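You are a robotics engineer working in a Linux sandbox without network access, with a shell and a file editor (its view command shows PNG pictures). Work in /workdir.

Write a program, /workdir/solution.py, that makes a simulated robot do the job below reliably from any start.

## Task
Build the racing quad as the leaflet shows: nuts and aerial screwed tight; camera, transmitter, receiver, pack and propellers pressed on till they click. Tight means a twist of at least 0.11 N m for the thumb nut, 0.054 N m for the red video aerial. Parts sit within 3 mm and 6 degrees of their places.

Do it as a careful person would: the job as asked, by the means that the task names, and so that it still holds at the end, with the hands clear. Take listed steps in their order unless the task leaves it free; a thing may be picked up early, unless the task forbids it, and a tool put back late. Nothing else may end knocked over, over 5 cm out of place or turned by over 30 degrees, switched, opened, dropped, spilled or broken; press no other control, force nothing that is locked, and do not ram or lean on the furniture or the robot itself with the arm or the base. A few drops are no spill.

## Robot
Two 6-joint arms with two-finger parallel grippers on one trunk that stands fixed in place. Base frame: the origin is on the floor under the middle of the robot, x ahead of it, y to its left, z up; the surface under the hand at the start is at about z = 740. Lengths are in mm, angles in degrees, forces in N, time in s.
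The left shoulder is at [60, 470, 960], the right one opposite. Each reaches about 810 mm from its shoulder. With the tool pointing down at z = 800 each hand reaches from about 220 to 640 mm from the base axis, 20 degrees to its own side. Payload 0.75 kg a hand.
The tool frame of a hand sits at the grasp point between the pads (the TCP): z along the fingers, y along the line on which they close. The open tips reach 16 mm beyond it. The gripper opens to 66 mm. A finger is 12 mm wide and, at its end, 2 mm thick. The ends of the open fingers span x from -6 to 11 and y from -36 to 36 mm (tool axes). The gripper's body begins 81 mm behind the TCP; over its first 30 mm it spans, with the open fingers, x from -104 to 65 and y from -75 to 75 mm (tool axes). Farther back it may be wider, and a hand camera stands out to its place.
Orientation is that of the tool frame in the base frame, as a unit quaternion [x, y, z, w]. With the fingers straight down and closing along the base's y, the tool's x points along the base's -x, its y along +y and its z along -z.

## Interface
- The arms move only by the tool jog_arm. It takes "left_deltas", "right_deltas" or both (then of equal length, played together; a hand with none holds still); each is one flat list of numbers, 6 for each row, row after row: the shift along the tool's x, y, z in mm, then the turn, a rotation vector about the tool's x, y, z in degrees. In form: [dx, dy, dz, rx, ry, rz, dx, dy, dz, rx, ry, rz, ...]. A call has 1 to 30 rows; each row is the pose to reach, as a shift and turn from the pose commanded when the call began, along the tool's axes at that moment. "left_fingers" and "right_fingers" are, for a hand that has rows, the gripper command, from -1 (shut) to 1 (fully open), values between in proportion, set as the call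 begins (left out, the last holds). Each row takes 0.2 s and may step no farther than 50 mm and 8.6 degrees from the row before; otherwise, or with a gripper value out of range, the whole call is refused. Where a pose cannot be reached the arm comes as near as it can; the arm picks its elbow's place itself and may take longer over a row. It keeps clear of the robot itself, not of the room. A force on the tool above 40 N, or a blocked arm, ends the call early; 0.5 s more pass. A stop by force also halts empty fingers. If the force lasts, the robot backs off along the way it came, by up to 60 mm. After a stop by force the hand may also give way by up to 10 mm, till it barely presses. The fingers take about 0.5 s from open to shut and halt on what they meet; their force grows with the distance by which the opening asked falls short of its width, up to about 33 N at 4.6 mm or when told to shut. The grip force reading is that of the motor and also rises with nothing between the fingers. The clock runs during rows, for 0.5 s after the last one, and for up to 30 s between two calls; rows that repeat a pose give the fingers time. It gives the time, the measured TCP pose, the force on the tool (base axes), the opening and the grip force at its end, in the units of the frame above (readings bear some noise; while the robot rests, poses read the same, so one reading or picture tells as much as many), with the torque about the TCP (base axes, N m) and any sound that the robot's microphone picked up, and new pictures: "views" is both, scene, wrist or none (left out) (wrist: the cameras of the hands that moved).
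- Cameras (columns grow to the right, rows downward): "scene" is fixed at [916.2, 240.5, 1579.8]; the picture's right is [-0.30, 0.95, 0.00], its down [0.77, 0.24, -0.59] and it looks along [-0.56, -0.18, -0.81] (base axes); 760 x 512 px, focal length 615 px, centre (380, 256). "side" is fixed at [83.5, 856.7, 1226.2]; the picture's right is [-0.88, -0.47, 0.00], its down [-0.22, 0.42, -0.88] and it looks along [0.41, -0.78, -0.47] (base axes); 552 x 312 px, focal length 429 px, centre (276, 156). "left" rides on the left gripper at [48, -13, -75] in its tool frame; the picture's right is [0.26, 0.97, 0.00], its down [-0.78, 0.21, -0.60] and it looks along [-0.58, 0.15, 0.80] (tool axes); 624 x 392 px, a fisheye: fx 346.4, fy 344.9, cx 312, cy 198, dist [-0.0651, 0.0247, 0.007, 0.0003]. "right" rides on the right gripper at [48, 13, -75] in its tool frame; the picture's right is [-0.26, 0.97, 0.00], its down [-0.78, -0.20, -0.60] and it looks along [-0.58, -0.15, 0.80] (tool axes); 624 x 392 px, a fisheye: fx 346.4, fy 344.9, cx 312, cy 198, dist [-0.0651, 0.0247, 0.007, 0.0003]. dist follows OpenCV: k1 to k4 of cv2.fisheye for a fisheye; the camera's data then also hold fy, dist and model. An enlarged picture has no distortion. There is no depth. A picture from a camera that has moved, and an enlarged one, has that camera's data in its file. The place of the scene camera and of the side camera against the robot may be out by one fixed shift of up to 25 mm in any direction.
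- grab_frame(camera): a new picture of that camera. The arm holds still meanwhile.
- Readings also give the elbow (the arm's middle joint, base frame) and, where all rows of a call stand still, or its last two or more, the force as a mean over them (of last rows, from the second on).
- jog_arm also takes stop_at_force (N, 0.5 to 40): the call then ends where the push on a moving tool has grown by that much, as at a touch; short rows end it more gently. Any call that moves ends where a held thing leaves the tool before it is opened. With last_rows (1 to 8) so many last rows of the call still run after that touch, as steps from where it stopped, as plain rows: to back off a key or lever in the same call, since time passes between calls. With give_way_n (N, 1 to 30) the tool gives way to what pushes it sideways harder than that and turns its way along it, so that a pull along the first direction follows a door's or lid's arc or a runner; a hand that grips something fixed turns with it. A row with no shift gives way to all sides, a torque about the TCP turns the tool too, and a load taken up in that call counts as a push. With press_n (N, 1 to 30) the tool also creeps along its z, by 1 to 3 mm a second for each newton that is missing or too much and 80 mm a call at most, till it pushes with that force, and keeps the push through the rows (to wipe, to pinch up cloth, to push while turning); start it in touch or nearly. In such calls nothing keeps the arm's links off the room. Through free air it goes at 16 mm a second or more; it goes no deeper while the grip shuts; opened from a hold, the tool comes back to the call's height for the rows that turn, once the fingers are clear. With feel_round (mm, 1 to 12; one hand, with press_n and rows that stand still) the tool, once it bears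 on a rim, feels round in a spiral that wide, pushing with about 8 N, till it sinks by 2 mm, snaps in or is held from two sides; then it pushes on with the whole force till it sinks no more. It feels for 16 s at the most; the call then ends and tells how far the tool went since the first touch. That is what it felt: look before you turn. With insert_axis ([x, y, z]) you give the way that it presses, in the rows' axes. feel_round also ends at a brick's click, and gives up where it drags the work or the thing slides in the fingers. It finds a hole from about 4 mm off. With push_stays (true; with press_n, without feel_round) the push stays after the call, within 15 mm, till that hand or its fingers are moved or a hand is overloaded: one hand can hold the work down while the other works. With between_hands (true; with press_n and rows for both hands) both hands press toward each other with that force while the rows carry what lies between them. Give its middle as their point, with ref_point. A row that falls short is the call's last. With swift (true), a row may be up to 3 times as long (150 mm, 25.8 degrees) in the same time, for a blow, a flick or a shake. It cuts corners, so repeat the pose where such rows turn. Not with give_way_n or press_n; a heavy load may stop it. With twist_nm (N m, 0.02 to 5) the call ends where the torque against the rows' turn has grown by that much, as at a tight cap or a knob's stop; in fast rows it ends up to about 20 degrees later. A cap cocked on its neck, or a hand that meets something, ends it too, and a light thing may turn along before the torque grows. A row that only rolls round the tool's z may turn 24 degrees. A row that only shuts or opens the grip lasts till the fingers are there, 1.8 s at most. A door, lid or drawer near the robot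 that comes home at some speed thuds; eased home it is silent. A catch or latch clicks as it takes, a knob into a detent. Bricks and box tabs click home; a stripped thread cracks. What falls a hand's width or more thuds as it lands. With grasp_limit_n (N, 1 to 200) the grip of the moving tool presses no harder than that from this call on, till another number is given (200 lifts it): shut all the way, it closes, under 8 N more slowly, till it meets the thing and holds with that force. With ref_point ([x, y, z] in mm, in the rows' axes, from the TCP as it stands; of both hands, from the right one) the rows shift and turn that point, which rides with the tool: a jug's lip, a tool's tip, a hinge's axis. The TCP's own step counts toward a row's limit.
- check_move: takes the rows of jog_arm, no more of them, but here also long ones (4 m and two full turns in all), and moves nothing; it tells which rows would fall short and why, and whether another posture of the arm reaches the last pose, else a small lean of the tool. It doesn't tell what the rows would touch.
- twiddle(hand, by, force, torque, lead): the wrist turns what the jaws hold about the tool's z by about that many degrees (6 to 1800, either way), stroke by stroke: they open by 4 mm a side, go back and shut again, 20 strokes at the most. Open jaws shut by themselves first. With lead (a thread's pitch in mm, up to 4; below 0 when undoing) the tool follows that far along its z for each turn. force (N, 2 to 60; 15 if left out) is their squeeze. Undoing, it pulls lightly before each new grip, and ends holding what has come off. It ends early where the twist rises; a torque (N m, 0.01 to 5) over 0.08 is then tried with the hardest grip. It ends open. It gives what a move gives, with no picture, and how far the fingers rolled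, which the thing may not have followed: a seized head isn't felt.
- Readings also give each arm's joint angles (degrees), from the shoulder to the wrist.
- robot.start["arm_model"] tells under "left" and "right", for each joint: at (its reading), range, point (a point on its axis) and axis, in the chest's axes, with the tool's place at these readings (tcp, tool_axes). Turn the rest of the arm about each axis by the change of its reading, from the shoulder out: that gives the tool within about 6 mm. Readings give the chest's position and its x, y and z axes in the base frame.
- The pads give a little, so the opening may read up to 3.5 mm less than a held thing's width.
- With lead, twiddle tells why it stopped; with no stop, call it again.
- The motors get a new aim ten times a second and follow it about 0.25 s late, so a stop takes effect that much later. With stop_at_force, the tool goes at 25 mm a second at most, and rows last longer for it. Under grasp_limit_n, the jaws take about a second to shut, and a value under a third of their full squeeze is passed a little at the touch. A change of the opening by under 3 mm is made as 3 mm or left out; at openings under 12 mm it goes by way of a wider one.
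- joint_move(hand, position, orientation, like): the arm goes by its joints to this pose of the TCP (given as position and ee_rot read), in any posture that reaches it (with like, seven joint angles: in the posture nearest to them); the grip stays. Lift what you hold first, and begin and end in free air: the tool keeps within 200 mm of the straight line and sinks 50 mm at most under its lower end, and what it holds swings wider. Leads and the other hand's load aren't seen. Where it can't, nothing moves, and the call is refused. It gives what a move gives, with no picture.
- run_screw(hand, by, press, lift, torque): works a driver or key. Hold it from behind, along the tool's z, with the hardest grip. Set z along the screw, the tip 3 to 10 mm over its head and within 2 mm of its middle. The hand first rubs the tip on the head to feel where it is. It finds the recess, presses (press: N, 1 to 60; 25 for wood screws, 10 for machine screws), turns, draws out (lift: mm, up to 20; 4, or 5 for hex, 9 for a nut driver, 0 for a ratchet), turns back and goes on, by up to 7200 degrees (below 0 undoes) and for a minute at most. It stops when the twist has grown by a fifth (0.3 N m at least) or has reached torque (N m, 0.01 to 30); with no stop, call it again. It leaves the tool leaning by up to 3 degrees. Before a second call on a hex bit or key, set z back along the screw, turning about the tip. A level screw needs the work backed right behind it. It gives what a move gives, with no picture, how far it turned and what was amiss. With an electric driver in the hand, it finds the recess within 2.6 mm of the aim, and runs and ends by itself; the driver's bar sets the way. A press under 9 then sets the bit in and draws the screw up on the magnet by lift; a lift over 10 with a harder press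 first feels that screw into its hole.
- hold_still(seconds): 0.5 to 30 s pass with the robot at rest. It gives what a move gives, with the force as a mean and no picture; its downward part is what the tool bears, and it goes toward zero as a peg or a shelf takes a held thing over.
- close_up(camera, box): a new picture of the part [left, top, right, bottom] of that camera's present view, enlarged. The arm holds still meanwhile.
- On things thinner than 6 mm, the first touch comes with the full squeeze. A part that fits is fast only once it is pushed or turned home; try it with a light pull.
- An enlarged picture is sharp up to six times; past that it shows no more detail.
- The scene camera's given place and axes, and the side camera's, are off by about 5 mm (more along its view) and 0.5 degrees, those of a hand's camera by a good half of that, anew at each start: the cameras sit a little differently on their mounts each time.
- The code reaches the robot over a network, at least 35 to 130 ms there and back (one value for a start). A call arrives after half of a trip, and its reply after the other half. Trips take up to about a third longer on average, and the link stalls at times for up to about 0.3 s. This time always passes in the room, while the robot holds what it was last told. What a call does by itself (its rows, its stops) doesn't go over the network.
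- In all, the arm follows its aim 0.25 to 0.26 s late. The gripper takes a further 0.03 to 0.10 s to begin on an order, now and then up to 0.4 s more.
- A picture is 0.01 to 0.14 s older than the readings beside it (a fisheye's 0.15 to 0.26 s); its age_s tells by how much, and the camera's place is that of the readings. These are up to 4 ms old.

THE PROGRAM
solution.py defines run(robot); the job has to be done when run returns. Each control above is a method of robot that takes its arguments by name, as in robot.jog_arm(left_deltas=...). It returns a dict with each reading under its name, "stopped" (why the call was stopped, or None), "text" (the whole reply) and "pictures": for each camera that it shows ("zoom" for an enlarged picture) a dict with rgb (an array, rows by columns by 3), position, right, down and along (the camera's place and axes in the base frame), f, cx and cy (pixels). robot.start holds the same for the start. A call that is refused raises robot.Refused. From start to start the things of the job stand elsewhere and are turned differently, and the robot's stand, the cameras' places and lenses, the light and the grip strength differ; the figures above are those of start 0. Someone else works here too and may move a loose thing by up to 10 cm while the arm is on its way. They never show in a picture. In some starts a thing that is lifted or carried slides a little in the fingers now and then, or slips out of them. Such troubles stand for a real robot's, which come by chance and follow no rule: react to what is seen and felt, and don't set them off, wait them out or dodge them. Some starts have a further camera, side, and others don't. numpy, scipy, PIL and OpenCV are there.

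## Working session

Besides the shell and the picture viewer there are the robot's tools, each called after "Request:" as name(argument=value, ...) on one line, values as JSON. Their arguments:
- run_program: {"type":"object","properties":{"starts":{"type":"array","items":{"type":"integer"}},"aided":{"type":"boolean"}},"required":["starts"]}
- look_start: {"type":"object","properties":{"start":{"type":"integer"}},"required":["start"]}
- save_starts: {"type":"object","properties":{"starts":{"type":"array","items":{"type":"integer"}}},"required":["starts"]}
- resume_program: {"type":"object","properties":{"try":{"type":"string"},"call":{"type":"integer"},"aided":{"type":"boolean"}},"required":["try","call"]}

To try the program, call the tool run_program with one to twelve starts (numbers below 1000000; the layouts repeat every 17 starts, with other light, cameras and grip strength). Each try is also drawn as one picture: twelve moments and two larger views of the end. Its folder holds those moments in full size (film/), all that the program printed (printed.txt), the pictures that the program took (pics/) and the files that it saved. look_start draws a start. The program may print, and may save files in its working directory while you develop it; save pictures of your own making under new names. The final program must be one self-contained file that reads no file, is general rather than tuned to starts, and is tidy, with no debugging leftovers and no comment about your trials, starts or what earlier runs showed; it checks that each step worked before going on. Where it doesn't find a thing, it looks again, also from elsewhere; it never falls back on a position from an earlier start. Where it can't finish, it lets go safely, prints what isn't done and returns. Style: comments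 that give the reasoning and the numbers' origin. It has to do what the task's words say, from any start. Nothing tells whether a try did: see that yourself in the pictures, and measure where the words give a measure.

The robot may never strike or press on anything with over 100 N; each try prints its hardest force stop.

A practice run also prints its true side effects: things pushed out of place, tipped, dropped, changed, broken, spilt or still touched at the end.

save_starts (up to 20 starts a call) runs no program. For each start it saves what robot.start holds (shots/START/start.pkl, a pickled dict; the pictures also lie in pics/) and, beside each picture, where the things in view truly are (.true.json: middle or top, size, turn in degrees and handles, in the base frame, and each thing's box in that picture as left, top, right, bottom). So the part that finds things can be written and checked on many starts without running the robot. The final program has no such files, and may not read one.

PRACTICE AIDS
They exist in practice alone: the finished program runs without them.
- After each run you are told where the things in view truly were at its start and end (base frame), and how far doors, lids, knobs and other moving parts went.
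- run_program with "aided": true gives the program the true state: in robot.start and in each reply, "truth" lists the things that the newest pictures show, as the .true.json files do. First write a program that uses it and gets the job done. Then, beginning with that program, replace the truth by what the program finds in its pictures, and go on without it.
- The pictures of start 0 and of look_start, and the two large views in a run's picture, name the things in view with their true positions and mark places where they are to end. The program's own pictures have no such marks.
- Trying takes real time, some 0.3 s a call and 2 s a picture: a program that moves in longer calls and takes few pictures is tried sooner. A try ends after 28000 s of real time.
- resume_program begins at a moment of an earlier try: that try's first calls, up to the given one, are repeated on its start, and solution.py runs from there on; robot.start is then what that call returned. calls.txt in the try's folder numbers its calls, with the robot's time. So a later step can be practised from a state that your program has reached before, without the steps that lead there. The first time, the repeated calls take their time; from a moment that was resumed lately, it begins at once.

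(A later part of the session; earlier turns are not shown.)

```bash
cd /workdir && cat src/f_kinematics.py src/g_arm.py exp/e13.py
```

```text
# ============================================================================
# The arm: waist, shoulder and elbow, then roll, pitch and roll at the wrist.
# Lengths and limits are those of robot.start["arm_model"].
# ============================================================================
UPPER = np.array([59.55, 0, 300.0])
FORE, HAND = 300.0, 199.8
CRANK = np.degrees(np.arctan2(UPPER[0], UPPER[2]))     # the elbow's angle with the arm straight
LOWEST = np.array([-175, -104, CRANK + 13, -175, 12, -175])
HIGHEST = np.array([175, 70, 178, 175, 126, 175])


def chain(q):
    """The tool's pose, and each joint's axis and a point on it, all from the shoulder."""
    R, p, axes, points = np.eye(3), np.zeros(q.shape[:-1] + (3,)), [], []
    for j, (axis, link) in enumerate(zip((2, 1, 1, 2, 1, 2), (0 * Z, UPPER, FORE * Z, 0 * Z, 0 * Z, HAND * Z))):
        R = R @ spin(axis, q[..., j])
        axes.append(R[..., axis])
        points.append(p)
        p = p + R @ link
    return pose(R, p), np.stack(axes, -2), np.stack(points, -2)


def jacobian(q, point=None):
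    """The turn (radians) and the move of a point of the tool for one degree of each joint."""
    T, axes, points = chain(q)
    point = T[..., :3, 3] if point is None else point
    columns = np.concatenate([axes, np.cross(axes, point[..., None, :] - points)], -1)
    return np.radians(np.swapaxes(columns, -1, -2))


def solve_joints(T):
    """The angles that reach poses given from the shoulder, elbow up; NaN where too far."""
    R = T[..., :3, :3]
    x, y, z = np.moveaxis(T[..., :3, 3] - HAND * R[..., 2], -1, 0)
    upper = norm(UPPER)
    cos = (x * x + y * y + z * z - upper ** 2 - FORE ** 2) / (2 * upper * FORE)
    bend = np.arccos(np.where(np.abs(cos) < 1, cos, np.nan))
    waist, elbow = np.degrees(np.arctan2(y, x)), np.degrees(bend) + CRANK
    lift = np.arctan2(np.hypot(x, y), z) - np.arctan2(FORE * np.sin(bend), upper + FORE * cos)
    lift = np.degrees(lift) - CRANK
    M = spin(1, -lift - elbow) @ spin(2, -waist) @ R
    wrist = [np.arctan2(M[..., 1, 2], M[..., 0, 2]), np.arccos(np.clip(M[..., 2, 2], -1, 1)),
             np.arctan2(M[..., 2, 1], -M[..., 2, 0])]
    return np.stack([waist, lift, elbow, *np.degrees(wrist)], -1)


def leeway(q):
    """The degrees left to the nearest limit; far below 0 for a pose that is out of reach."""
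    return np.nan_to_num(np.minimum(q - LOWEST, HIGHEST - q).min(-1), nan=-999)


def weights_on(q):
    """Roughly the torque (N m) that the arm's own weight puts on each joint."""
    T, axes, points = chain(q)
    elbow, wrist = points[..., 2, :], points[..., 3, :]
    masses = ((1, 0.8, 0.6 * elbow), (2, 0.5, (elbow + wrist) / 2), (5, 0.9, wrist + 100 * T[..., :3, 2]))
    return sum(kg * 0.00981 * (np.cross(at[..., None, :] - points, -Z) * axes).sum(-1) * (np.arange(6) <= last)
               for last, kg, at in masses)


class Calibration:
    """What lies between an arm's readings and the truth, learnt from its camera's fixes.

    Each joint is off by a constant, by its load and a little by its own angle;
    the shoulder stands and leans a little amiss, and so does the camera.
    """

    SPREAD = np.r_[np.full(6, 3.0), np.full(6, 0.5), np.full(12, 0.35), np.full(3, 0.5), np.full(3, 8.0),
                   np.full(3, 0.4), np.full(3, 1.5)]
    ROUGH = np.diag(np.r_[np.radians([0.12] * 3), [0.45] * 3] ** 2)     # what the model leaves over

    def __init__(self, shoulder, mount):
        self.shoulder, self.mount = shoulder, mount
        self.x, self.covariance = np.zeros(len(self.SPREAD)), np.diag(self.SPREAD ** 2)
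        self.fixes = []

    @staticmethod
    def _terms(q):
        a = np.radians(q - (0, 30, 70, 0, 70, 0))
        return np.stack([np.ones_like(q), weights_on(q), np.sin(a), np.cos(a) - 1], -2)

    def _offsets(self, q):
        return (self._terms(q) * self.x[:24].reshape(4, 6)).sum(-2)

    @property
    def _base(self):
        return pose(exp_rot(np.radians(self.x[24:27])), self.shoulder + self.x[27:30])

    @property
    def _seat(self):
        """The tool's frame, as the camera sees the fingers, against the arm's last link."""
        return pose(exp_rot(np.radians(self.x[30:33])), self.x[33:36])

    def tool(self, q):
        return self._base @ chain(q + self._offsets(q))[0] @ self._seat

    def joints(self, T):
        true = solve_joints(inv(self._base) @ T @ inv(self._seat))
        q = true
        for _ in range(3):
            q = true - self._offsets(q)
        return q

    def _slopes(self, q):
        """The camera's poses at these readings, and how each unknown moves them."""
        tool = self.tool(q)
        camera = tool @ self.mount
        eye = camera[:, :3, 3]
        J = jacobian(q + self._offsets(q), eye - self._base[:3, 3])
        blocks = [(J[:, :, None, :] * self._terms(q)[:, None]).reshape(len(q), 6, 24)]
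        for frame in (pose(None, np.tile(self._base[:3, 3], (len(q), 1))), tool):
            axes = np.swapaxes(frame[:, :3, :3], 1, 2)
            turn = np.radians(np.concatenate([axes, np.cross(axes, (eye - frame[:, :3, 3])[:, None])], 2))
            blocks += [np.swapaxes(b, 1, 2) for b in (turn, np.concatenate([0 * axes, axes], 2))]
        return camera, np.concatenate(blocks, 2)

    def doubt(self, q):
        """The covariance of the camera's pose at a reading."""
        J = self._slopes(q[None])[1][0]
        return J @ self.covariance @ J.T + self.ROUGH

    def learn(self, rounds=2, slack=0.0):
        """Fit all fixes.  Their x and y count to the nearest square, and less with slack (mm)."""
        q, seen, noise = (np.array(column) for column in zip(*self.fixes))
        information = np.linalg.inv(noise + self.ROUGH + np.diag([0, 0, 0, 1, 1, 0]) * slack ** 2)
        prior = np.diag(self.SPREAD ** -2)
        for k in range(rounds):
            camera, J = self._slopes(q)
            miss = gap(seen, camera)
            miss[:, 3:5] = wrap(miss[:, 3:5], PITCH)
            size = np.einsum("ni,nij,nj->n", miss, information, miss)
            weighted = information / (1 + size / max(15, 2 * np.median(size)))[:, None, None] @ J
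            self.covariance = np.linalg.inv(prior + np.einsum("nia,nib->ab", J, weighted))
            self.x = self.x + self.covariance @ (np.einsum("nia,ni->a", weighted, miss) - prior @ self.x)
        return miss

    def begin(self):
        """The first fit: by turn and height alone, then with the grid's phase that suits best."""
        miss = self.learn(6, slack=1000)
        self.x[27:29] += np.angle(np.exp(2j * np.pi * miss[:, 3:5] / PITCH).sum(0)) / (2 * np.pi) * PITCH
        for slack in (5, 2, 0):
            miss = self.learn(3, slack)
        return miss


# ============================================================================
# Moving an arm and looking with its camera.
# ============================================================================
OPEN = 66.0


class Arm:
    """One arm.  Paths are lists of joint readings; poses are true poses of the tool."""

    # Every joint comes to its last stop the same way round, so friction leaves it
    # short by a like amount each time.  The run-up lifts the tool some 30 mm.
    RUN_UP = np.array([-0.7, -2.5, -1.5, 1.5, 1.5, 1.5])
    RUN_IN = (1, 1, 0.7, 0.5, 0.35, 0.22, 0.12, 0.06, 0.02, 0)

    def __init__(self, robot, side):
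        self.robot, self.side = robot, side
        self.sign = 1 if side == "left" else -1
        start = robot.start
        self.shoulder = np.add(start["arm_model"][side]["point"][1], start["chest position"])
        self.read(start)
        self.aim, self.lag = self.q.copy(), np.zeros(6)
        self.way = np.zeros(6)
        # How far each joint trails its aim (degrees) going up in angle, and going down.
        self.trail = np.array([[-0.14, -0.42, -0.4, -0.2, -0.2, -0.2], [0.12, 1.3, 0.4, 0.2, 0.25, 0.15]])
        self.last_short = np.array([-0.16, -0.37, -0.31, 0.14, 0.17, 0.03])
        self.lens = {k: v for k, v in start["pictures"][side].items() if k != "rgb"}
        axes = Rotation.from_matrix(np.array([self.lens[k] for k in ("right", "down", "along")]).T)
        mount = inv(chain(self.q)[0]) @ pose(axes.as_matrix(), self.lens["position"] - self.shoulder)
        self.calibration = Calibration(self.shoulder, mount)
        self.patch, self.patched_at = np.zeros(6), EYE
        self.grey = None
        self.held, self.in_hand = None, EYE

    def read(self, reply):
        """The tool's pose is read more finely than the joints, so it sharpens their angles."""
        side = self.side
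        q = np.delete(reply[side + "_joint angles"], 2) * np.where([1, 0, 0, 1, 0, 1], -self.sign, 1)
        read = pose(Rotation.from_quat(reply[side + "_ee_rot"]).as_matrix(),
                    reply[side + "_position"] - self.shoulder)
        J, trust = jacobian(q), belief(0.04, 0.06)
        self.q = q + np.linalg.solve(J.T @ trust @ J + np.eye(6) / 0.03 ** 2,
                                     J.T @ trust @ gap(read, chain(q)[0]))
        self.reply, self.width = reply, reply[side + "_grip_width"]
        self.force = np.array(reply.get(side + "_mean force", reply[side + "_ft_force"]), float)

    # ------------------------------------------------------------ true poses
    @property
    def mount(self):
        return self.calibration.mount

    def _patch(self, T):
        """The newest fix mends the calibration, the less the farther from where it was made."""
        way = gap(T, self.patched_at)
        share = np.exp(-(norm(way[3:]) / 150) ** 2 - (norm(way[:3]) / 0.6) ** 2)
        centre = self.patched_at[:3, 3]
        return shift(share * self.patch[3:]) @ about(centre, exp_rot(share * self.patch[:3]))

    def tool_at(self, q):
        T = self.calibration.tool(q)
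        return self._patch(T) @ T

    @property
    def tool(self):
        return self.tool_at(self.q)

    def joints(self, T):
        return self.calibration.joints(inv(self._patch(T)) @ T)

    def truly(self, camera):
        """Take this as where the camera truly is now."""
        self.patched_at = self.calibration.tool(self.q)
        self.patch = gap(camera @ inv(self.mount), self.patched_at)

    # ---------------------------------------------------------------- moving
    def send(self, aims, **options):
        """Play these joint aims as rows.  False if the robot stopped on the way."""
        rows, last = [], self.aim
        for aim in aims:
            step = gap(*chain(np.array([aim, last]))[0])
            count = int(max(norm(step[3:]) / 44, np.degrees(norm(step[:3])) / 7.5, np.abs(aim - last).max() / 12)) + 1
            rows += [last + (aim - last) * (k + 1) / count for k in range(count)]
            last = aim
        for part in np.array_split(np.array(rows), -(-len(rows) // 30)):
            steps = inv(chain(self.aim)[0]) @ chain(part)[0]
            deltas = np.c_[steps[:, :3, 3], np.degrees(log_rot(steps[:, :3, :3]))]
            self.read(self.robot.jog_arm(**{self.side + "_deltas": deltas.ravel().tolist()}, **options))
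            self.aim = part[-1]
            if self.reply["stopped"]:
                # A stop makes the pose reached the pose commanded.
                self.aim, self.lag, self.way = self.q.copy(), np.zeros(6), np.zeros(6)
                return False
        return True

    def _trail(self, q, way):
        """The shoulder's friction grows with its load, which is 6 N m halfway out."""
        load = np.ones(6)
        load[1] = max(weights_on(q)[1], 1.5) / 6
        return np.where(way > 0, self.trail[0], self.trail[1] * load), load

    def follow(self, path, pace=38.0, rest=2, **options):
        """Go along a path at up to 'pace' mm a row, easing in and out.

        Where a joint turns round, its aim first jumps across the band in which it sticks.
        """
        path = np.array([self.q, *path])
        steps = np.diff(path, axis=0)
        middles = np.einsum("nij,nj->ni", jacobian(path[:-1] + steps / 2), steps)
        lengths = np.maximum(np.linalg.norm(middles[:, 3:], axis=1),
                             np.maximum(300 * np.linalg.norm(middles[:, :3], axis=1), 3 * np.abs(steps).max(1)))
        marks = np.r_[0, np.cumsum(lengths + 1e-6)]
        aims, gone, speed, last = [], 0.0, 0.0, self.q
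        self.lag = self.q - self.aim
        while gone < marks[-1]:
            speed = min(pace, 1.6 * speed + 0.2 * pace, 0.55 * (marks[-1] - gone) + 0.8)
            gone = min(gone + speed, marks[-1])
            q = np.array([np.interp(gone, marks, column) for column in path.T])
            ahead = np.array([np.interp(gone + 4, marks, column) for column in path.T]) - last
            moving = np.abs(ahead) > 0.12
            turned = moving & (np.sign(ahead) != self.way)
            self.way = np.where(moving, np.sign(ahead), self.way)
            renew = turned | moving & (gone > 25)
            self.lag = np.where(renew, self._trail(q, self.way)[0], self.lag)
            aims.append(q - self.lag)
            last = q
        went = self.send(aims + aims[-1:] * rest, **options)
        if went and marks[-1] > 60:
            trail, load = self._trail(self.q, self.way)
            tail = path[-1] - np.array([np.interp(marks[-1] - 30, marks, column) for column in path.T])
            miss = np.clip(self.q - self.aim - trail, -0.5, 0.5) * (tail * self.way > 0.6)
            self.trail += 0.2 * miss * np.array([self.way > 0, (self.way < 0) / load])
        return went

    def line(self, T):
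        """The path that takes the tool straight to a pose."""
        here = self.tool
        step = gap(T, here)
        count = int(max(norm(step[3:]) / 12, np.degrees(norm(step[:3])) / 5)) + 1
        return [self.joints(between(here, T, (k + 1) / count)) for k in range(count)]

    def settle(self, T, point=(0, 0, 0), within=0.4, tries=6):
        """Bring a point of the tool over its place, with run-ups till it is near enough."""
        goal = self.joints(T)
        for k in range(tries):
            aim = goal - self.last_short
            if not self.send([aim + share * self.RUN_UP for share in self.RUN_IN] + [aim]):
                return False
            self.way = -np.sign(self.RUN_UP)
            self.last_short += 0.4 * np.clip(self.q - goal, -0.6, 0.6)
            miss = apply(self.tool, point) - apply(T, point)
            if norm(miss[:2]) < within * (1 + 0.2 * k) and abs(miss[2]) < 1.5:
                break
        return True

    def fingers(self, width, **options):
        command = float(np.clip(2 * width / OPEN - 1, -1, 1))
        return self.send([self.aim] * 3, **{self.side + "_fingers": command}, **options)

    # --------------------------------------------------------------- looking
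    def zoom(self, target=None, radius=60.0):
        """An enlarged picture of a ball round the target, or of the whole middle of the view."""
        camera, lens = self.tool @ self.mount, self.lens
        size, centre, half = np.array([624, 392]), np.array([312, 196]), 196
        if target is not None:
            local = apply(inv(camera), target)
            off = np.arctan2(norm(local[:2]), local[2])
            centre = (lens["cx"], lens["cy"]) + lens["f"] * off * (1 + lens["dist"][0] * off ** 2) * unit(local[:2])
            half = int(np.clip(lens["f"] * np.arctan2(radius, norm(local)), 55, 196))
        corner = np.clip(centre - half, 0, size - 2 * half).astype(int)
        box = np.r_[corner, corner + 2 * half].tolist()
        picture = Picture(self.robot.close_up(camera=self.side, box=box)["pictures"]["zoom"], camera, self.grey)
        self.grey = picture.grey
        picture.q, picture.width = self.q, self.width
        return picture


DOWN=np.diag([-1.,1,-1])
def view(arm,target,dist,azimuth,dip,roll=0,ray=(-.42,.13,.9)):
    """camera ray 'ray' (tool axes) hits the target, coming along azimuth, dip from the vertical"""
    ray=unit(np.array(ray)*[1,arm.sign,1]);R=rot(Z,azimuth)@rot(Y,-dip)@rot(Z,roll)@DOWN@align(ray,Z)
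    T=pose(R,np.array(target)-R@(arm.mount[:3,3]+ray*dist));return arm.joints(T)
def views(arm,target,dist,turn,dip):
    az=heading(np.array(target)-arm.shoulder)
    for k in range(12):
        q=view(arm,target,dist,az+turn*(1-k/12),dip+2*k)
        if leeway(q)>3: return q
def park(arm): arm.follow([arm.joints(pose(DOWN,(300,400*arm.sign,1040)))])
def survey(arm):
    P=[]
    for x,y,d,turn,dip in ((330,400,290,-10,22),(450,330,300,50,32),(580,400,300,10,25),(580,190,310,20,28),(450,230,290,-50,30),(330,190,290,25,22),(330,0,300,-15,25),(450,90,300,35,32),(570,10,320,0,30)):
        q=views(arm,(x,y*arm.sign,MAT),d,turn*arm.sign,dip)
        if q is None: print('no view',x,y);continue
        arm.follow([q],rest=3);p=arm.zoom();g=Grid(p);o=g.search(p.camera) if g.usable else None;P.append(p)
        if o: arm.calibration.fixes.append((p.q,o[0],np.linalg.inv(o[1]+belief(30,100))))
    m=arm.calibration.begin();m[:,:3]*=57.3;print(arm.side,len(m),m.std(0),arm.calibration.x[:6],arm.calibration.x[27:30])
    for p in P: p.camera=arm.calibration.tool(p.q)@arm.mount
def finger_pics(arm):
    arm.follow([arm.joints(pose(rot(Z,-30*arm.sign)@rot(Y,15)@DOWN,(450,230*arm.sign,930)))],rest=3)
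    for w in (40,16,66):
        arm.fingers(w);arm.send([arm.aim]*3);arm.zoom(apply(arm.tool,(0,0,5)),55)
def run(robot):
    L,R=Arm(robot,'left'),Arm(robot,'right');park(R)
    for a in (L,R):
        TAG[0]='survey';survey(a);TAG[0]='finger';finger_pics(a);park(a)
    note(x=[a.calibration.x for a in (L,R)],mount=[a.mount for a in (L,R)],trail=[a.trail for a in (L,R)])
    if not EXTRA: return
    TAG[0]='leaflet'
    for t in ((700,60,780),(700,-50,780),(700,-160,780),(770,60,850),(770,-50,850),(770,-160,850)):
        q=views(R,t,250,-25,45)
        if q is not None: R.follow([q],rest=3);R.zoom(np.array(t,float),85)
    TAG[0]='hand';R.fingers(40)
    for yaw in (0,45,90,135,180,-90,-45):
        R.follow([R.joints(pose(rot(Z,yaw+30)@DOWN,(400,-90,900)))],rest=3)
        for tz,dip,dist in ((915,80,190),(990,100,300)):
            L.follow([view(L,(400,-90,tz),dist,-60,dip,ray=(-.5,.15,.85))],rest=3);p=L.zoom(np.array([400,-90,tz]),dist*.5);note(n=p.n,other=R.tool,width=R.width)
EXTRA=False
```

```bash
cd /workdir && cat build.py dev/logwrap.py dev/lib.py dev/fake.py dev/t_cal2.py dev/hand1.py truth.py; ls runs/014_start17 runs/014_start17/pics | head -50; cat shots/0/pics/*scene.true.json | head -60; ls shots/0 shots/0/pics
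```

```text
"""build.py [experiment file]: solution.py = src/*.py (+ the experiment, with logging)"""
import glob,sys
s=''.join(open(f).read() for f in sorted(glob.glob('/workdir/src/*.py')))
if len(sys.argv)>1: s+='\n'+open('/workdir/dev/logwrap.py').read()+'\n'+open(sys.argv[1]).read()+'\n'+'run=logged(run)\n'
else: s=s.rstrip()+'\n'
open('/workdir/solution.py','w').write(s);compile(s,'solution.py','exec')
import pickle as _pickle, time as _time, traceback as _tb
LOG=[]
def note(**k): LOG.append(dict(k='note',**k))
class _Robot:
    def __init__(s,r): s._r=r;s.start=r.start;s.Refused=r.Refused;s.n=0
    def __getattr__(s,name):
        f=getattr(s._r,name)
        def g(**kw):
            s.n+=1;r=f(**kw)
            e={k:v for k,v in r.items() if k!='pictures'}
            LOG.append(dict(k='call',n=s.n,name=name,kw=kw,r=e,pics={c:{k:v for k,v in p.items() if k!='rgb'} for c,p in r.get('pictures',{}).items()}))
            if r.get('stopped'): print(f'[{s.n}] STOPPED',r['stopped'])
            return r
        return g
_zoom,_send=Arm.zoom,Arm.send
def _z(s,*a,**k):
    p=_zoom(s,*a,**k);p.n=s.robot.n;LOG.append(dict(k='pic',n=p.n,side=s.side,q=s.q,width=s.width,pic=p,tag=TAG[0]));_old.append(LOG[-1])
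    while len(_old)>24: _freeze(_old.pop(0))
    return p
def _freeze(l):
    p=l.pop('pic');l.update(camera=p.camera,f=p.f,cx=p.middle[0],cy=p.middle[1],grey=p.grey,blockers=[b[1] for b in p.blockers])
def _s(s,aims,**k):
    q0=s.q;r=_send(s,aims,**k);LOG.append(dict(k='send',n=s.robot.n,side=s.side,q0=q0,q=s.q,aim=np.array(aims[-1]),way=s.way.copy(),tool=s.tool,force=s.force,width=s.width,tag=TAG[0],t=s.reply['time_s']));return r
Arm.zoom,Arm.send=_z,_s
TAG=[''];_old=[]
np.set_printoptions(precision=2,suppress=True,linewidth=200)
def logged(run):
    def r(robot):
        try: run(_Robot(robot))
        except Exception: print(_tb.format_exc())
        finally:
            for l in _old: _freeze(l)
            _pickle.dump(LOG,open('log.pkl','wb'));print('cpu',round(_time.process_time()))
    return r
import os,sys,glob,pickle,json,time
os.environ['OMP_NUM_THREADS']='1';os.environ['OPENBLAS_NUM_THREADS']='1'
sys.path.insert(0,'/workdir');sys.path.insert(0,'/workdir/dev')
for _f in sorted(glob.glob('/workdir/src/*.py')): exec(compile(open(_f).read(),_f,'exec'))
np.set_printoptions(precision=2,suppress=True,linewidth=200)
from mont import mont
def draw(pic,items,others=(),im=None,crop=None,size=None):
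    """items: [(shape,T)] -> BGR picture with outline points (green found, red not)"""
    im=pic.rgb[:,:,::-1].copy() if im is None else im;allp=[]
    for sh,T in items:
        l=outline(sh,T,pic,others,900)
        if len(l['index'])<6: continue
        w=max(.35,.9/np.median(l['scale']));o,m=edges_near(pic,l,2.5*w);s=(np.minimum(1.5*m,1)*np.exp(-.5*(o/w)**2)).max(1)
        for p,k in zip(l['pixels'],s): cv2.circle(im,(int(p[0]*16),int(p[1]*16)),14,(0,255,0) if k>.4 else (255,0,255),-1,cv2.LINE_AA,4)
        allp.append(l['pixels'])
    if crop and allp:
        P=np.concatenate(allp);c=(P.min(0)+P.max(0))/2;h=min(311,(P.max(0)-P.min(0)).max()/2+15);c=np.clip(c,h,623-h)
        im=im[int(c[1]-h):int(c[1]+h),int(c[0]-h):int(c[0]+h)]
    if size: im=cv2.resize(im,(size,size),interpolation=cv2.INTER_AREA if im.shape[0]>size else cv2.INTER_CUBIC)
    return im
def err(A,B): return np.r_[np.degrees(log_rot(A[:3,:3]@B[:3,:3].T)),A[:3,3]-B[:3,3]]
class Run:
    """a try's log and pictures"""
    def __init__(s,name):
        s.dir=sorted(glob.glob(f'/workdir/runs/{name}*'))[0];s.L=pickle.load(open(s.dir+'/log.pkl','rb'));s.pics=[l for l in s.L if l['k']=='pic'];s.notes=[l for l in s.L if l['k']=='note']
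        s.files=dict(zip([l['n'] for l in s.pics],sorted(glob.glob(s.dir+'/pics/*_zoom.png'),key=lambda f:int(f.split('/')[-1].split('_')[0]))[-len(s.pics):]));s.sends=[l for l in s.L if l['k']=='send'];s.calls=[l for l in s.L if l['k']=='call']
    def pic(s,l):
        if isinstance(l,int): l=next(p for p in s.pics if p['n']==l)
        p=Picture(dict(l,rgb=cv2.imread(s.files[l['n']])[:,:,::-1].copy()),l['camera'].copy(),l['grey']);p.q,p.width,p.side,p.n,p.tag=l['q'],l['width'],l['side'],l['n'],l['tag'];return p
"""dry run of solution.py against an ideal robot without pictures: checks rows and code paths"""
import pickle,sys,numpy as np,cv2,os
from scipy.spatial.transform import Rotation as Rot
g={};exec(compile(open('/workdir/solution.py').read(),'solution.py','exec'),g)
class Fake:
    class Refused(Exception): pass
    def __init__(s):
        s.start=pickle.load(open('/workdir/shots/3/start.pkl','rb'));s.r=dict(s.start,stopped=None);s.t=0
        s.T={h:g['pose'](Rot.from_quat(s.r[h+'_ee_rot']).as_matrix(),s.r[h+'_position']) for h in ('left','right')}
    def jog_arm(s,**k):
        for h,sg in (('left',1),('right',-1)):
            if h+'_deltas' not in k: continue
            D=np.reshape(k[h+'_deltas'],(-1,6));assert len(D)<=30 and np.isfinite(D).all();P=g['pose'](Rot.from_rotvec(D[:,3:],degrees=True).as_matrix(),D[:,:3]);P=np.r_[[np.eye(4)],P]
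            e=g['gap'](P[1:],P[:-1]);assert np.linalg.norm(e[:,3:],axis=1).max()<50 and np.linalg.norm(e[:,:3],axis=1).max()<np.radians(8.6)
            low=(s.T[h]@P)[:,2,3].min();s.T[h]=T=s.T[h]@P[-1];q=g['solve_joints'](g['shift'](-60,-470*sg,-960)@T)*np.where([1,0,0,1,0,1],-sg,1)
            s.r[h+'_position']=T[:3,3];s.r[h+'_ee_rot']=Rot.from_matrix(T[:3,:3]).as_quat();s.r[h+'_joint angles']=np.insert(q,2,0);s.t+=.2*len(D)+.5;s.r['time_s']=s.t
            if h+'_fingers' in k: s.r[h+'_grip_width']=33*(k[h+'_fingers']+1)
            if '-v' in sys.argv: print(h,len(D),T[:3,3].round(),T[:3,2].round(2),q.round(),round(low))
        return dict(s.r,pictures={})
    def close_up(s,camera,box):
        assert min(box)>=0 and box[2]<=624 and box[3]<=392
        return dict(pictures=dict(zoom=dict(rgb=np.full((624,624,3),170,np.uint8),f=430,cx=312,cy=312)))
os.chdir('/tmp');g['Calibration'].begin=lambda s:np.zeros((1,6))
r=Fake();g['run'](r);print('time',r.t)
exec(open('/workdir/dev/lib.py').read())
bad=[]
for name in sorted(glob.glob('runs/01[34]_*')):
  r=Run(name[5:])
  for k,(h,sg) in enumerate((('left',1),('right',-1))):
    M=r.notes[0]['mount'][k];C=Calibration(np.array([60,470.*sg,960]),M);P=[];out=[]
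    for i,l in enumerate([l for l in r.pics if l['tag']=='survey' and l['side']==h]):
        p=r.pic(l);p.camera=C.tool(p.q)@M;g=Grid(p);o=g.search(p.camera) if g.usable else None
        if o: C.fixes.append((p.q,o[0],np.linalg.inv(o[1]+belief(30,100))));P.append((i,p,g,o))
        else: out.append(f'{i}:none')
    m=C.begin();F=[];P=[]
    for i,l in enumerate([l for l in r.pics if l['tag']=='survey' and l['side']==h]):
        p=r.pic(l);p.camera=C.tool(p.q)@M;g=Grid(p);o=g.track(p.camera,np.linalg.inv(C.doubt(p.q))/4) if g.usable else None
        if o: F.append((p.q,o[0],np.linalg.inv(o[1]+belief(30,100))));P.append((i,p,g,o))
    C.fixes=F;m=C.learn(3);m[:,:3]*=57.3;out.append(f'n={len(F)} {m.std(0)}')
    for (i,p,g,o),e,f in zip(P,m,C.fixes):
        if norm(e[:3])>.5 or norm(e[3:])>2.5:
            out.append(f'{i}:{e.round(1)} sd{(np.sqrt(np.diag(f[2]))*[57,57,57,1,1,1]).round(1)[[0,1,5]]}');im=p.rgb[:,:,::-1].copy();p.camera=o[0]
            px=g.rays[:,:2]/g.rays[:,2:]*p.f+p.middle;w=p.on_level(px,MAT);on=np.abs(wrap(w[np.arange(len(w)),g.axis],20))<.5
            for a,b in zip(px.astype(int),on): im[a[1],a[0]]=(0,200,0) if b else (0,0,255)
            bad.append(im)
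    print(name[9:],h[0],*out)
mont(bad[:8],'pics/m.png',4,.62)
exec(open('/workdir/dev/lib.py').read())
r=Run('013');N=[n for n in r.notes if 'other' in n][0::2];mounts=r.notes[0]['mount']
def hand(v,w,light=False):
    a=rect(2.5-v[0],2.5+v[0],v[1],v[2]);b=rect(v[3],v[4],v[5],v[6]);c=rect(v[7],v[8],v[9],v[10]);it=[]
    for s in (1,-1):
        f=lambda o:(o+[0,w/2])*[1,s] if s>0 else ((o+[0,w/2])*[1,s])[::-1]
        it+=[Solid('black',f(b),-22,16,f(a)),Solid('black',f(c),-44,-22,f(b))]
    sh=Shape.__new__(Shape)
    if light: sh.solids,sh.marks=it,[];return sh
    return Shape(it,1)
v=np.array([5,0,1.2,-19,15.5,3,19,-31,21,5,25.]);v0=v.copy()
G=[[(r.pic(n['n']),40)] for n in N];Ts=[shift(20,0,0)@n['other'] for n in N]
best=[]
for g,T in zip(G,Ts):
    F=[fit(hand(v,40),shift(d,0,0)@T,[g[0][0]],belief(1,3),4) for d in (0,-40)];best.append(max(F,key=lambda f:f.score).T)
Ts=best
for k,side in enumerate(('left','right')):
    P=[r.pic(l) for l in r.pics if l['tag']=='finger' and l['side']==side]
    for p in P: p.camera=EYE
    G.append([(p,p.width) for p in P]);T=inv(mounts[k]);Ts.append(fit(hand(v,P[0].width),T,P[:1],belief(.4,3),5).T)
T0=[T.copy() for T in Ts];T0[-2:]=[inv(m) for m in mounts]
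for reach in (3,3,2,2,1.5,1,1):
    nk=len(v);n=nk+6*len(G);H=np.zeros((n,n));g=np.zeros(n);H[:nk,:nk]=np.eye(nk)/9;g[:nk]=(v0-v)/9
    for i,grp in enumerate(G):
        b=slice(nk+6*i,nk+6*i+6);B=belief(.4,2.5);H[b,b]+=B;g[b]-=B@gap(Ts[i],T0[i])
        for p,w in grp:
            sh=hand(v,w);t0=sh.edge_table();D=np.array([(hand(v+1e-4*e,w,True).edge_table()-t0)[:,:6]/1e-4 for e in np.eye(nk)])
            l=outline(sh,Ts[i],p,(),2000,only=sh.edge_points[:,2]>-20);off,m=edges_near(p,l,reach);m=m*~l['crease'][:,None]
            J,wt,tg=edge_equations(p,l,off,m,Ts[i][:3,3],np.zeros(6),max(.2,reach*.35))
            rr=sh.edge_row[l['index']];u=sh.edge_share[l['index']][None,:,None];dP=(D[:,rr,:3]*(1-u)+D[:,rr,3:]*u)@Ts[i][:3,:3].T
            A=np.zeros((len(wt),n));A[:,:nk]=(dP*l['normals']).sum(2).T;A[:,b]=J;H+=A.T@(A*wt[:,None]);g+=A.T@tg
    x=np.linalg.solve(H,g);v=v+x[:nk];Ts=[stepped(T,x[nk+6*i:nk+6*i+6]) for i,T in enumerate(Ts)]
print(v,np.sqrt(np.diag(np.linalg.inv(H)))[:nk]);print([err(inv(T),m) for T,m in zip(Ts[-2:],mounts)],[p.width for p,_ in G[-1]])
ims=[draw(p,[(hand(v,w),T)],size=400) for grp,T in zip(G,Ts) for p,w in grp]
mont([ims[i] for i in (0,1,2,5,7,8,9,11)],'pics/m.png',4)
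import json,glob
def truth(s):
    T={}
    for f in glob.glob(f'/workdir/shots/{s}/pics/*.true.json'):
        for t in json.load(open(f))['things']:
            T[(t['name'],tuple(t['centre']))]=t
    return [T[k] for k in sorted(T)]
runs/014_start17:
calls.txt
film
film.png
log.pkl
pics
printed.txt
solution.py

runs/014_start17/pics:
000_left.json
000_left.png
000_right.json
000_right.png
000_scene.json
000_scene.png
000_side.json
000_side.png
004_zoom.json
004_zoom.png
006_zoom.json
006_zoom.png
009_zoom.json
009_zoom.png
011_zoom.json
011_zoom.png
014_zoom.json
014_zoom.png
016_zoom.json
016_zoom.png
019_zoom.json
019_zoom.png
021_zoom.json
021_zoom.png
024_zoom.json
024_zoom.png
029_zoom.json
029_zoom.png
032_zoom.json
032_zoom.png
036_zoom.json
036_zoom.png
040_zoom.json
040_zoom.png
042_zoom.json
042_zoom.png
045_zoom.json
045_zoom.png
047_zoom.json
047_zoom.png
{"time_s": 0.0, "things": [{"name": "motor arm", "centre": [392.0, 291.0, 765.0], "size": [116.0, 28.0, 39.0], "yaw": 3.0, "tilt": 5, "foot_top_z": [740.0, 790.0], "box": [504, 282, 526, 344]}, {"name": "motor arm", "centre": [404.0, 396.0, 768.0], "size": [116.0, 28.0, 39.0], "yaw": -90.0, "tilt": 0, "foot_top_z": [749.0, 788.0], "box": [547, 314, 627, 350]}, {"name": "motor arm", "centre": [446.0, 396.0, 768.0], "size": [116.0, 28.0, 39.0], "yaw": -90.0, "tilt": 0, "foot_top_z": [749.0, 788.0], "box": [543, 337, 625, 375]}, {"name": "motor arm", "centre": [488.0, 396.0, 768.0], "size": [116.0, 28.0, 39.0], "yaw": -90.0, "tilt": 0, "foot_top_z": [749.0, 788.0], "box": [538, 362, 622, 401]}, {"name": "speed controller", "centre": [317.0, 107.0, 750.0], "size": [42.0, 54.0, 9.0], "yaw": 90.0, "tilt": 13, "foot_top_z": [739.0, 761.0], "box": [400, 236, 430, 262]}, {"name": "flight controller", "centre": [519.0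, 207.0, 753.0], "size": [42.0, 42.0, 9.0], "yaw": -171.0, "tilt": 0, "foot_top_z": [749.0, 758.0], "box": [429, 354, 460, 384]}, {"name": "top plate", "centre": [570.0, 404.0, 763.0], "size": [56.0, 125.0, 12.0], "yaw": 0.0, "tilt": 0, "foot_top_z": [757.0, 769.0], "box": [529, 409, 628, 475]}, {"name": "nose camera", "centre": [308.0, 428.0, 752.0], "size": [19.0, 28.0, 24.0], "yaw": 158.0, "tilt": 0, "foot_top_z": [740.0, 764.0], "box": [600, 280, 624, 301]}, {"name": "video transmitter", "centre": [370.0, 16.0, 760.0], "size": [24.0, 22.0, 27.0], "yaw": 100.0, "tilt": 90, "foot_top_z": [749.0, 771.0], "box": [346, 244, 362, 261]}, {"name": "thumb nut", "centre": [605.0, -14.0, 754.0], "size": [14.0, 14.0, 11.0], "yaw": -64.0, "tilt": 0, "foot_top_z": [749.0, 760.0], "box": [275, 372, 286, 384]}, {"name": "thumb nut", "centre": [316.0, -156.0, 745.0], "size": [14.0, 14.0, 11.0], "yaw": 172.0, "tilt": 0, "foot_top_z": [740.0, 751.0], "box": [267, 208, 276, 218]}, {"name": "thumb nut", "centre": [524.0, -279.0, 754.0], "size": [14.0, 14.0, 11.0], "yaw": -149.0, "tilt": 0, "foot_top_z": [749.0, 760.0], "box": [142, 281, 152, 292]}, {"name": "thumb nut", "centre": [594.0, 180.0, 754.0], "size": [14.0, 14.0, 11.0], "yaw": 27.0, "tilt": 0, "foot_top_z": [749.0, 760.0], "box": [407, 404, 417, 416]}, {"name": "satellite receiver", "centre": [616.0, 58.0, 755.0], "size": [22.0, 22.0, 13.0], "yaw": -68.0, "tilt": 0, "foot_top_z": [749.0, 762.0], "box": [317, 390, 333, 409]}, {"name": "yellow race pack", "centre": [523.0, -15.0, 762.0], "size": [34.0, 80.0, 26.0], "yaw": -173.0, "tilt": 0, "foot_top_z": [749.0, 775.0], "box": [273, 311, 329, 345]}, {"name": "red video aerial", "centre": [560.0, -170.0, 786.0], "size": [18.0, 18.0, 74.0], "yaw": -90.0, "tilt": 0, "foot_top_z": [749.0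, 823.0], "box": [180, 295, 202, 328]}]}shots/0:
pics
start.pkl

shots/0/pics:
000_left.json
000_left.png
000_left.true.json
000_right.json
000_right.png
000_right.true.json
000_scene.json
000_scene.png
000_scene.true.json
000_side.json
000_side.png
000_side.true.json
```

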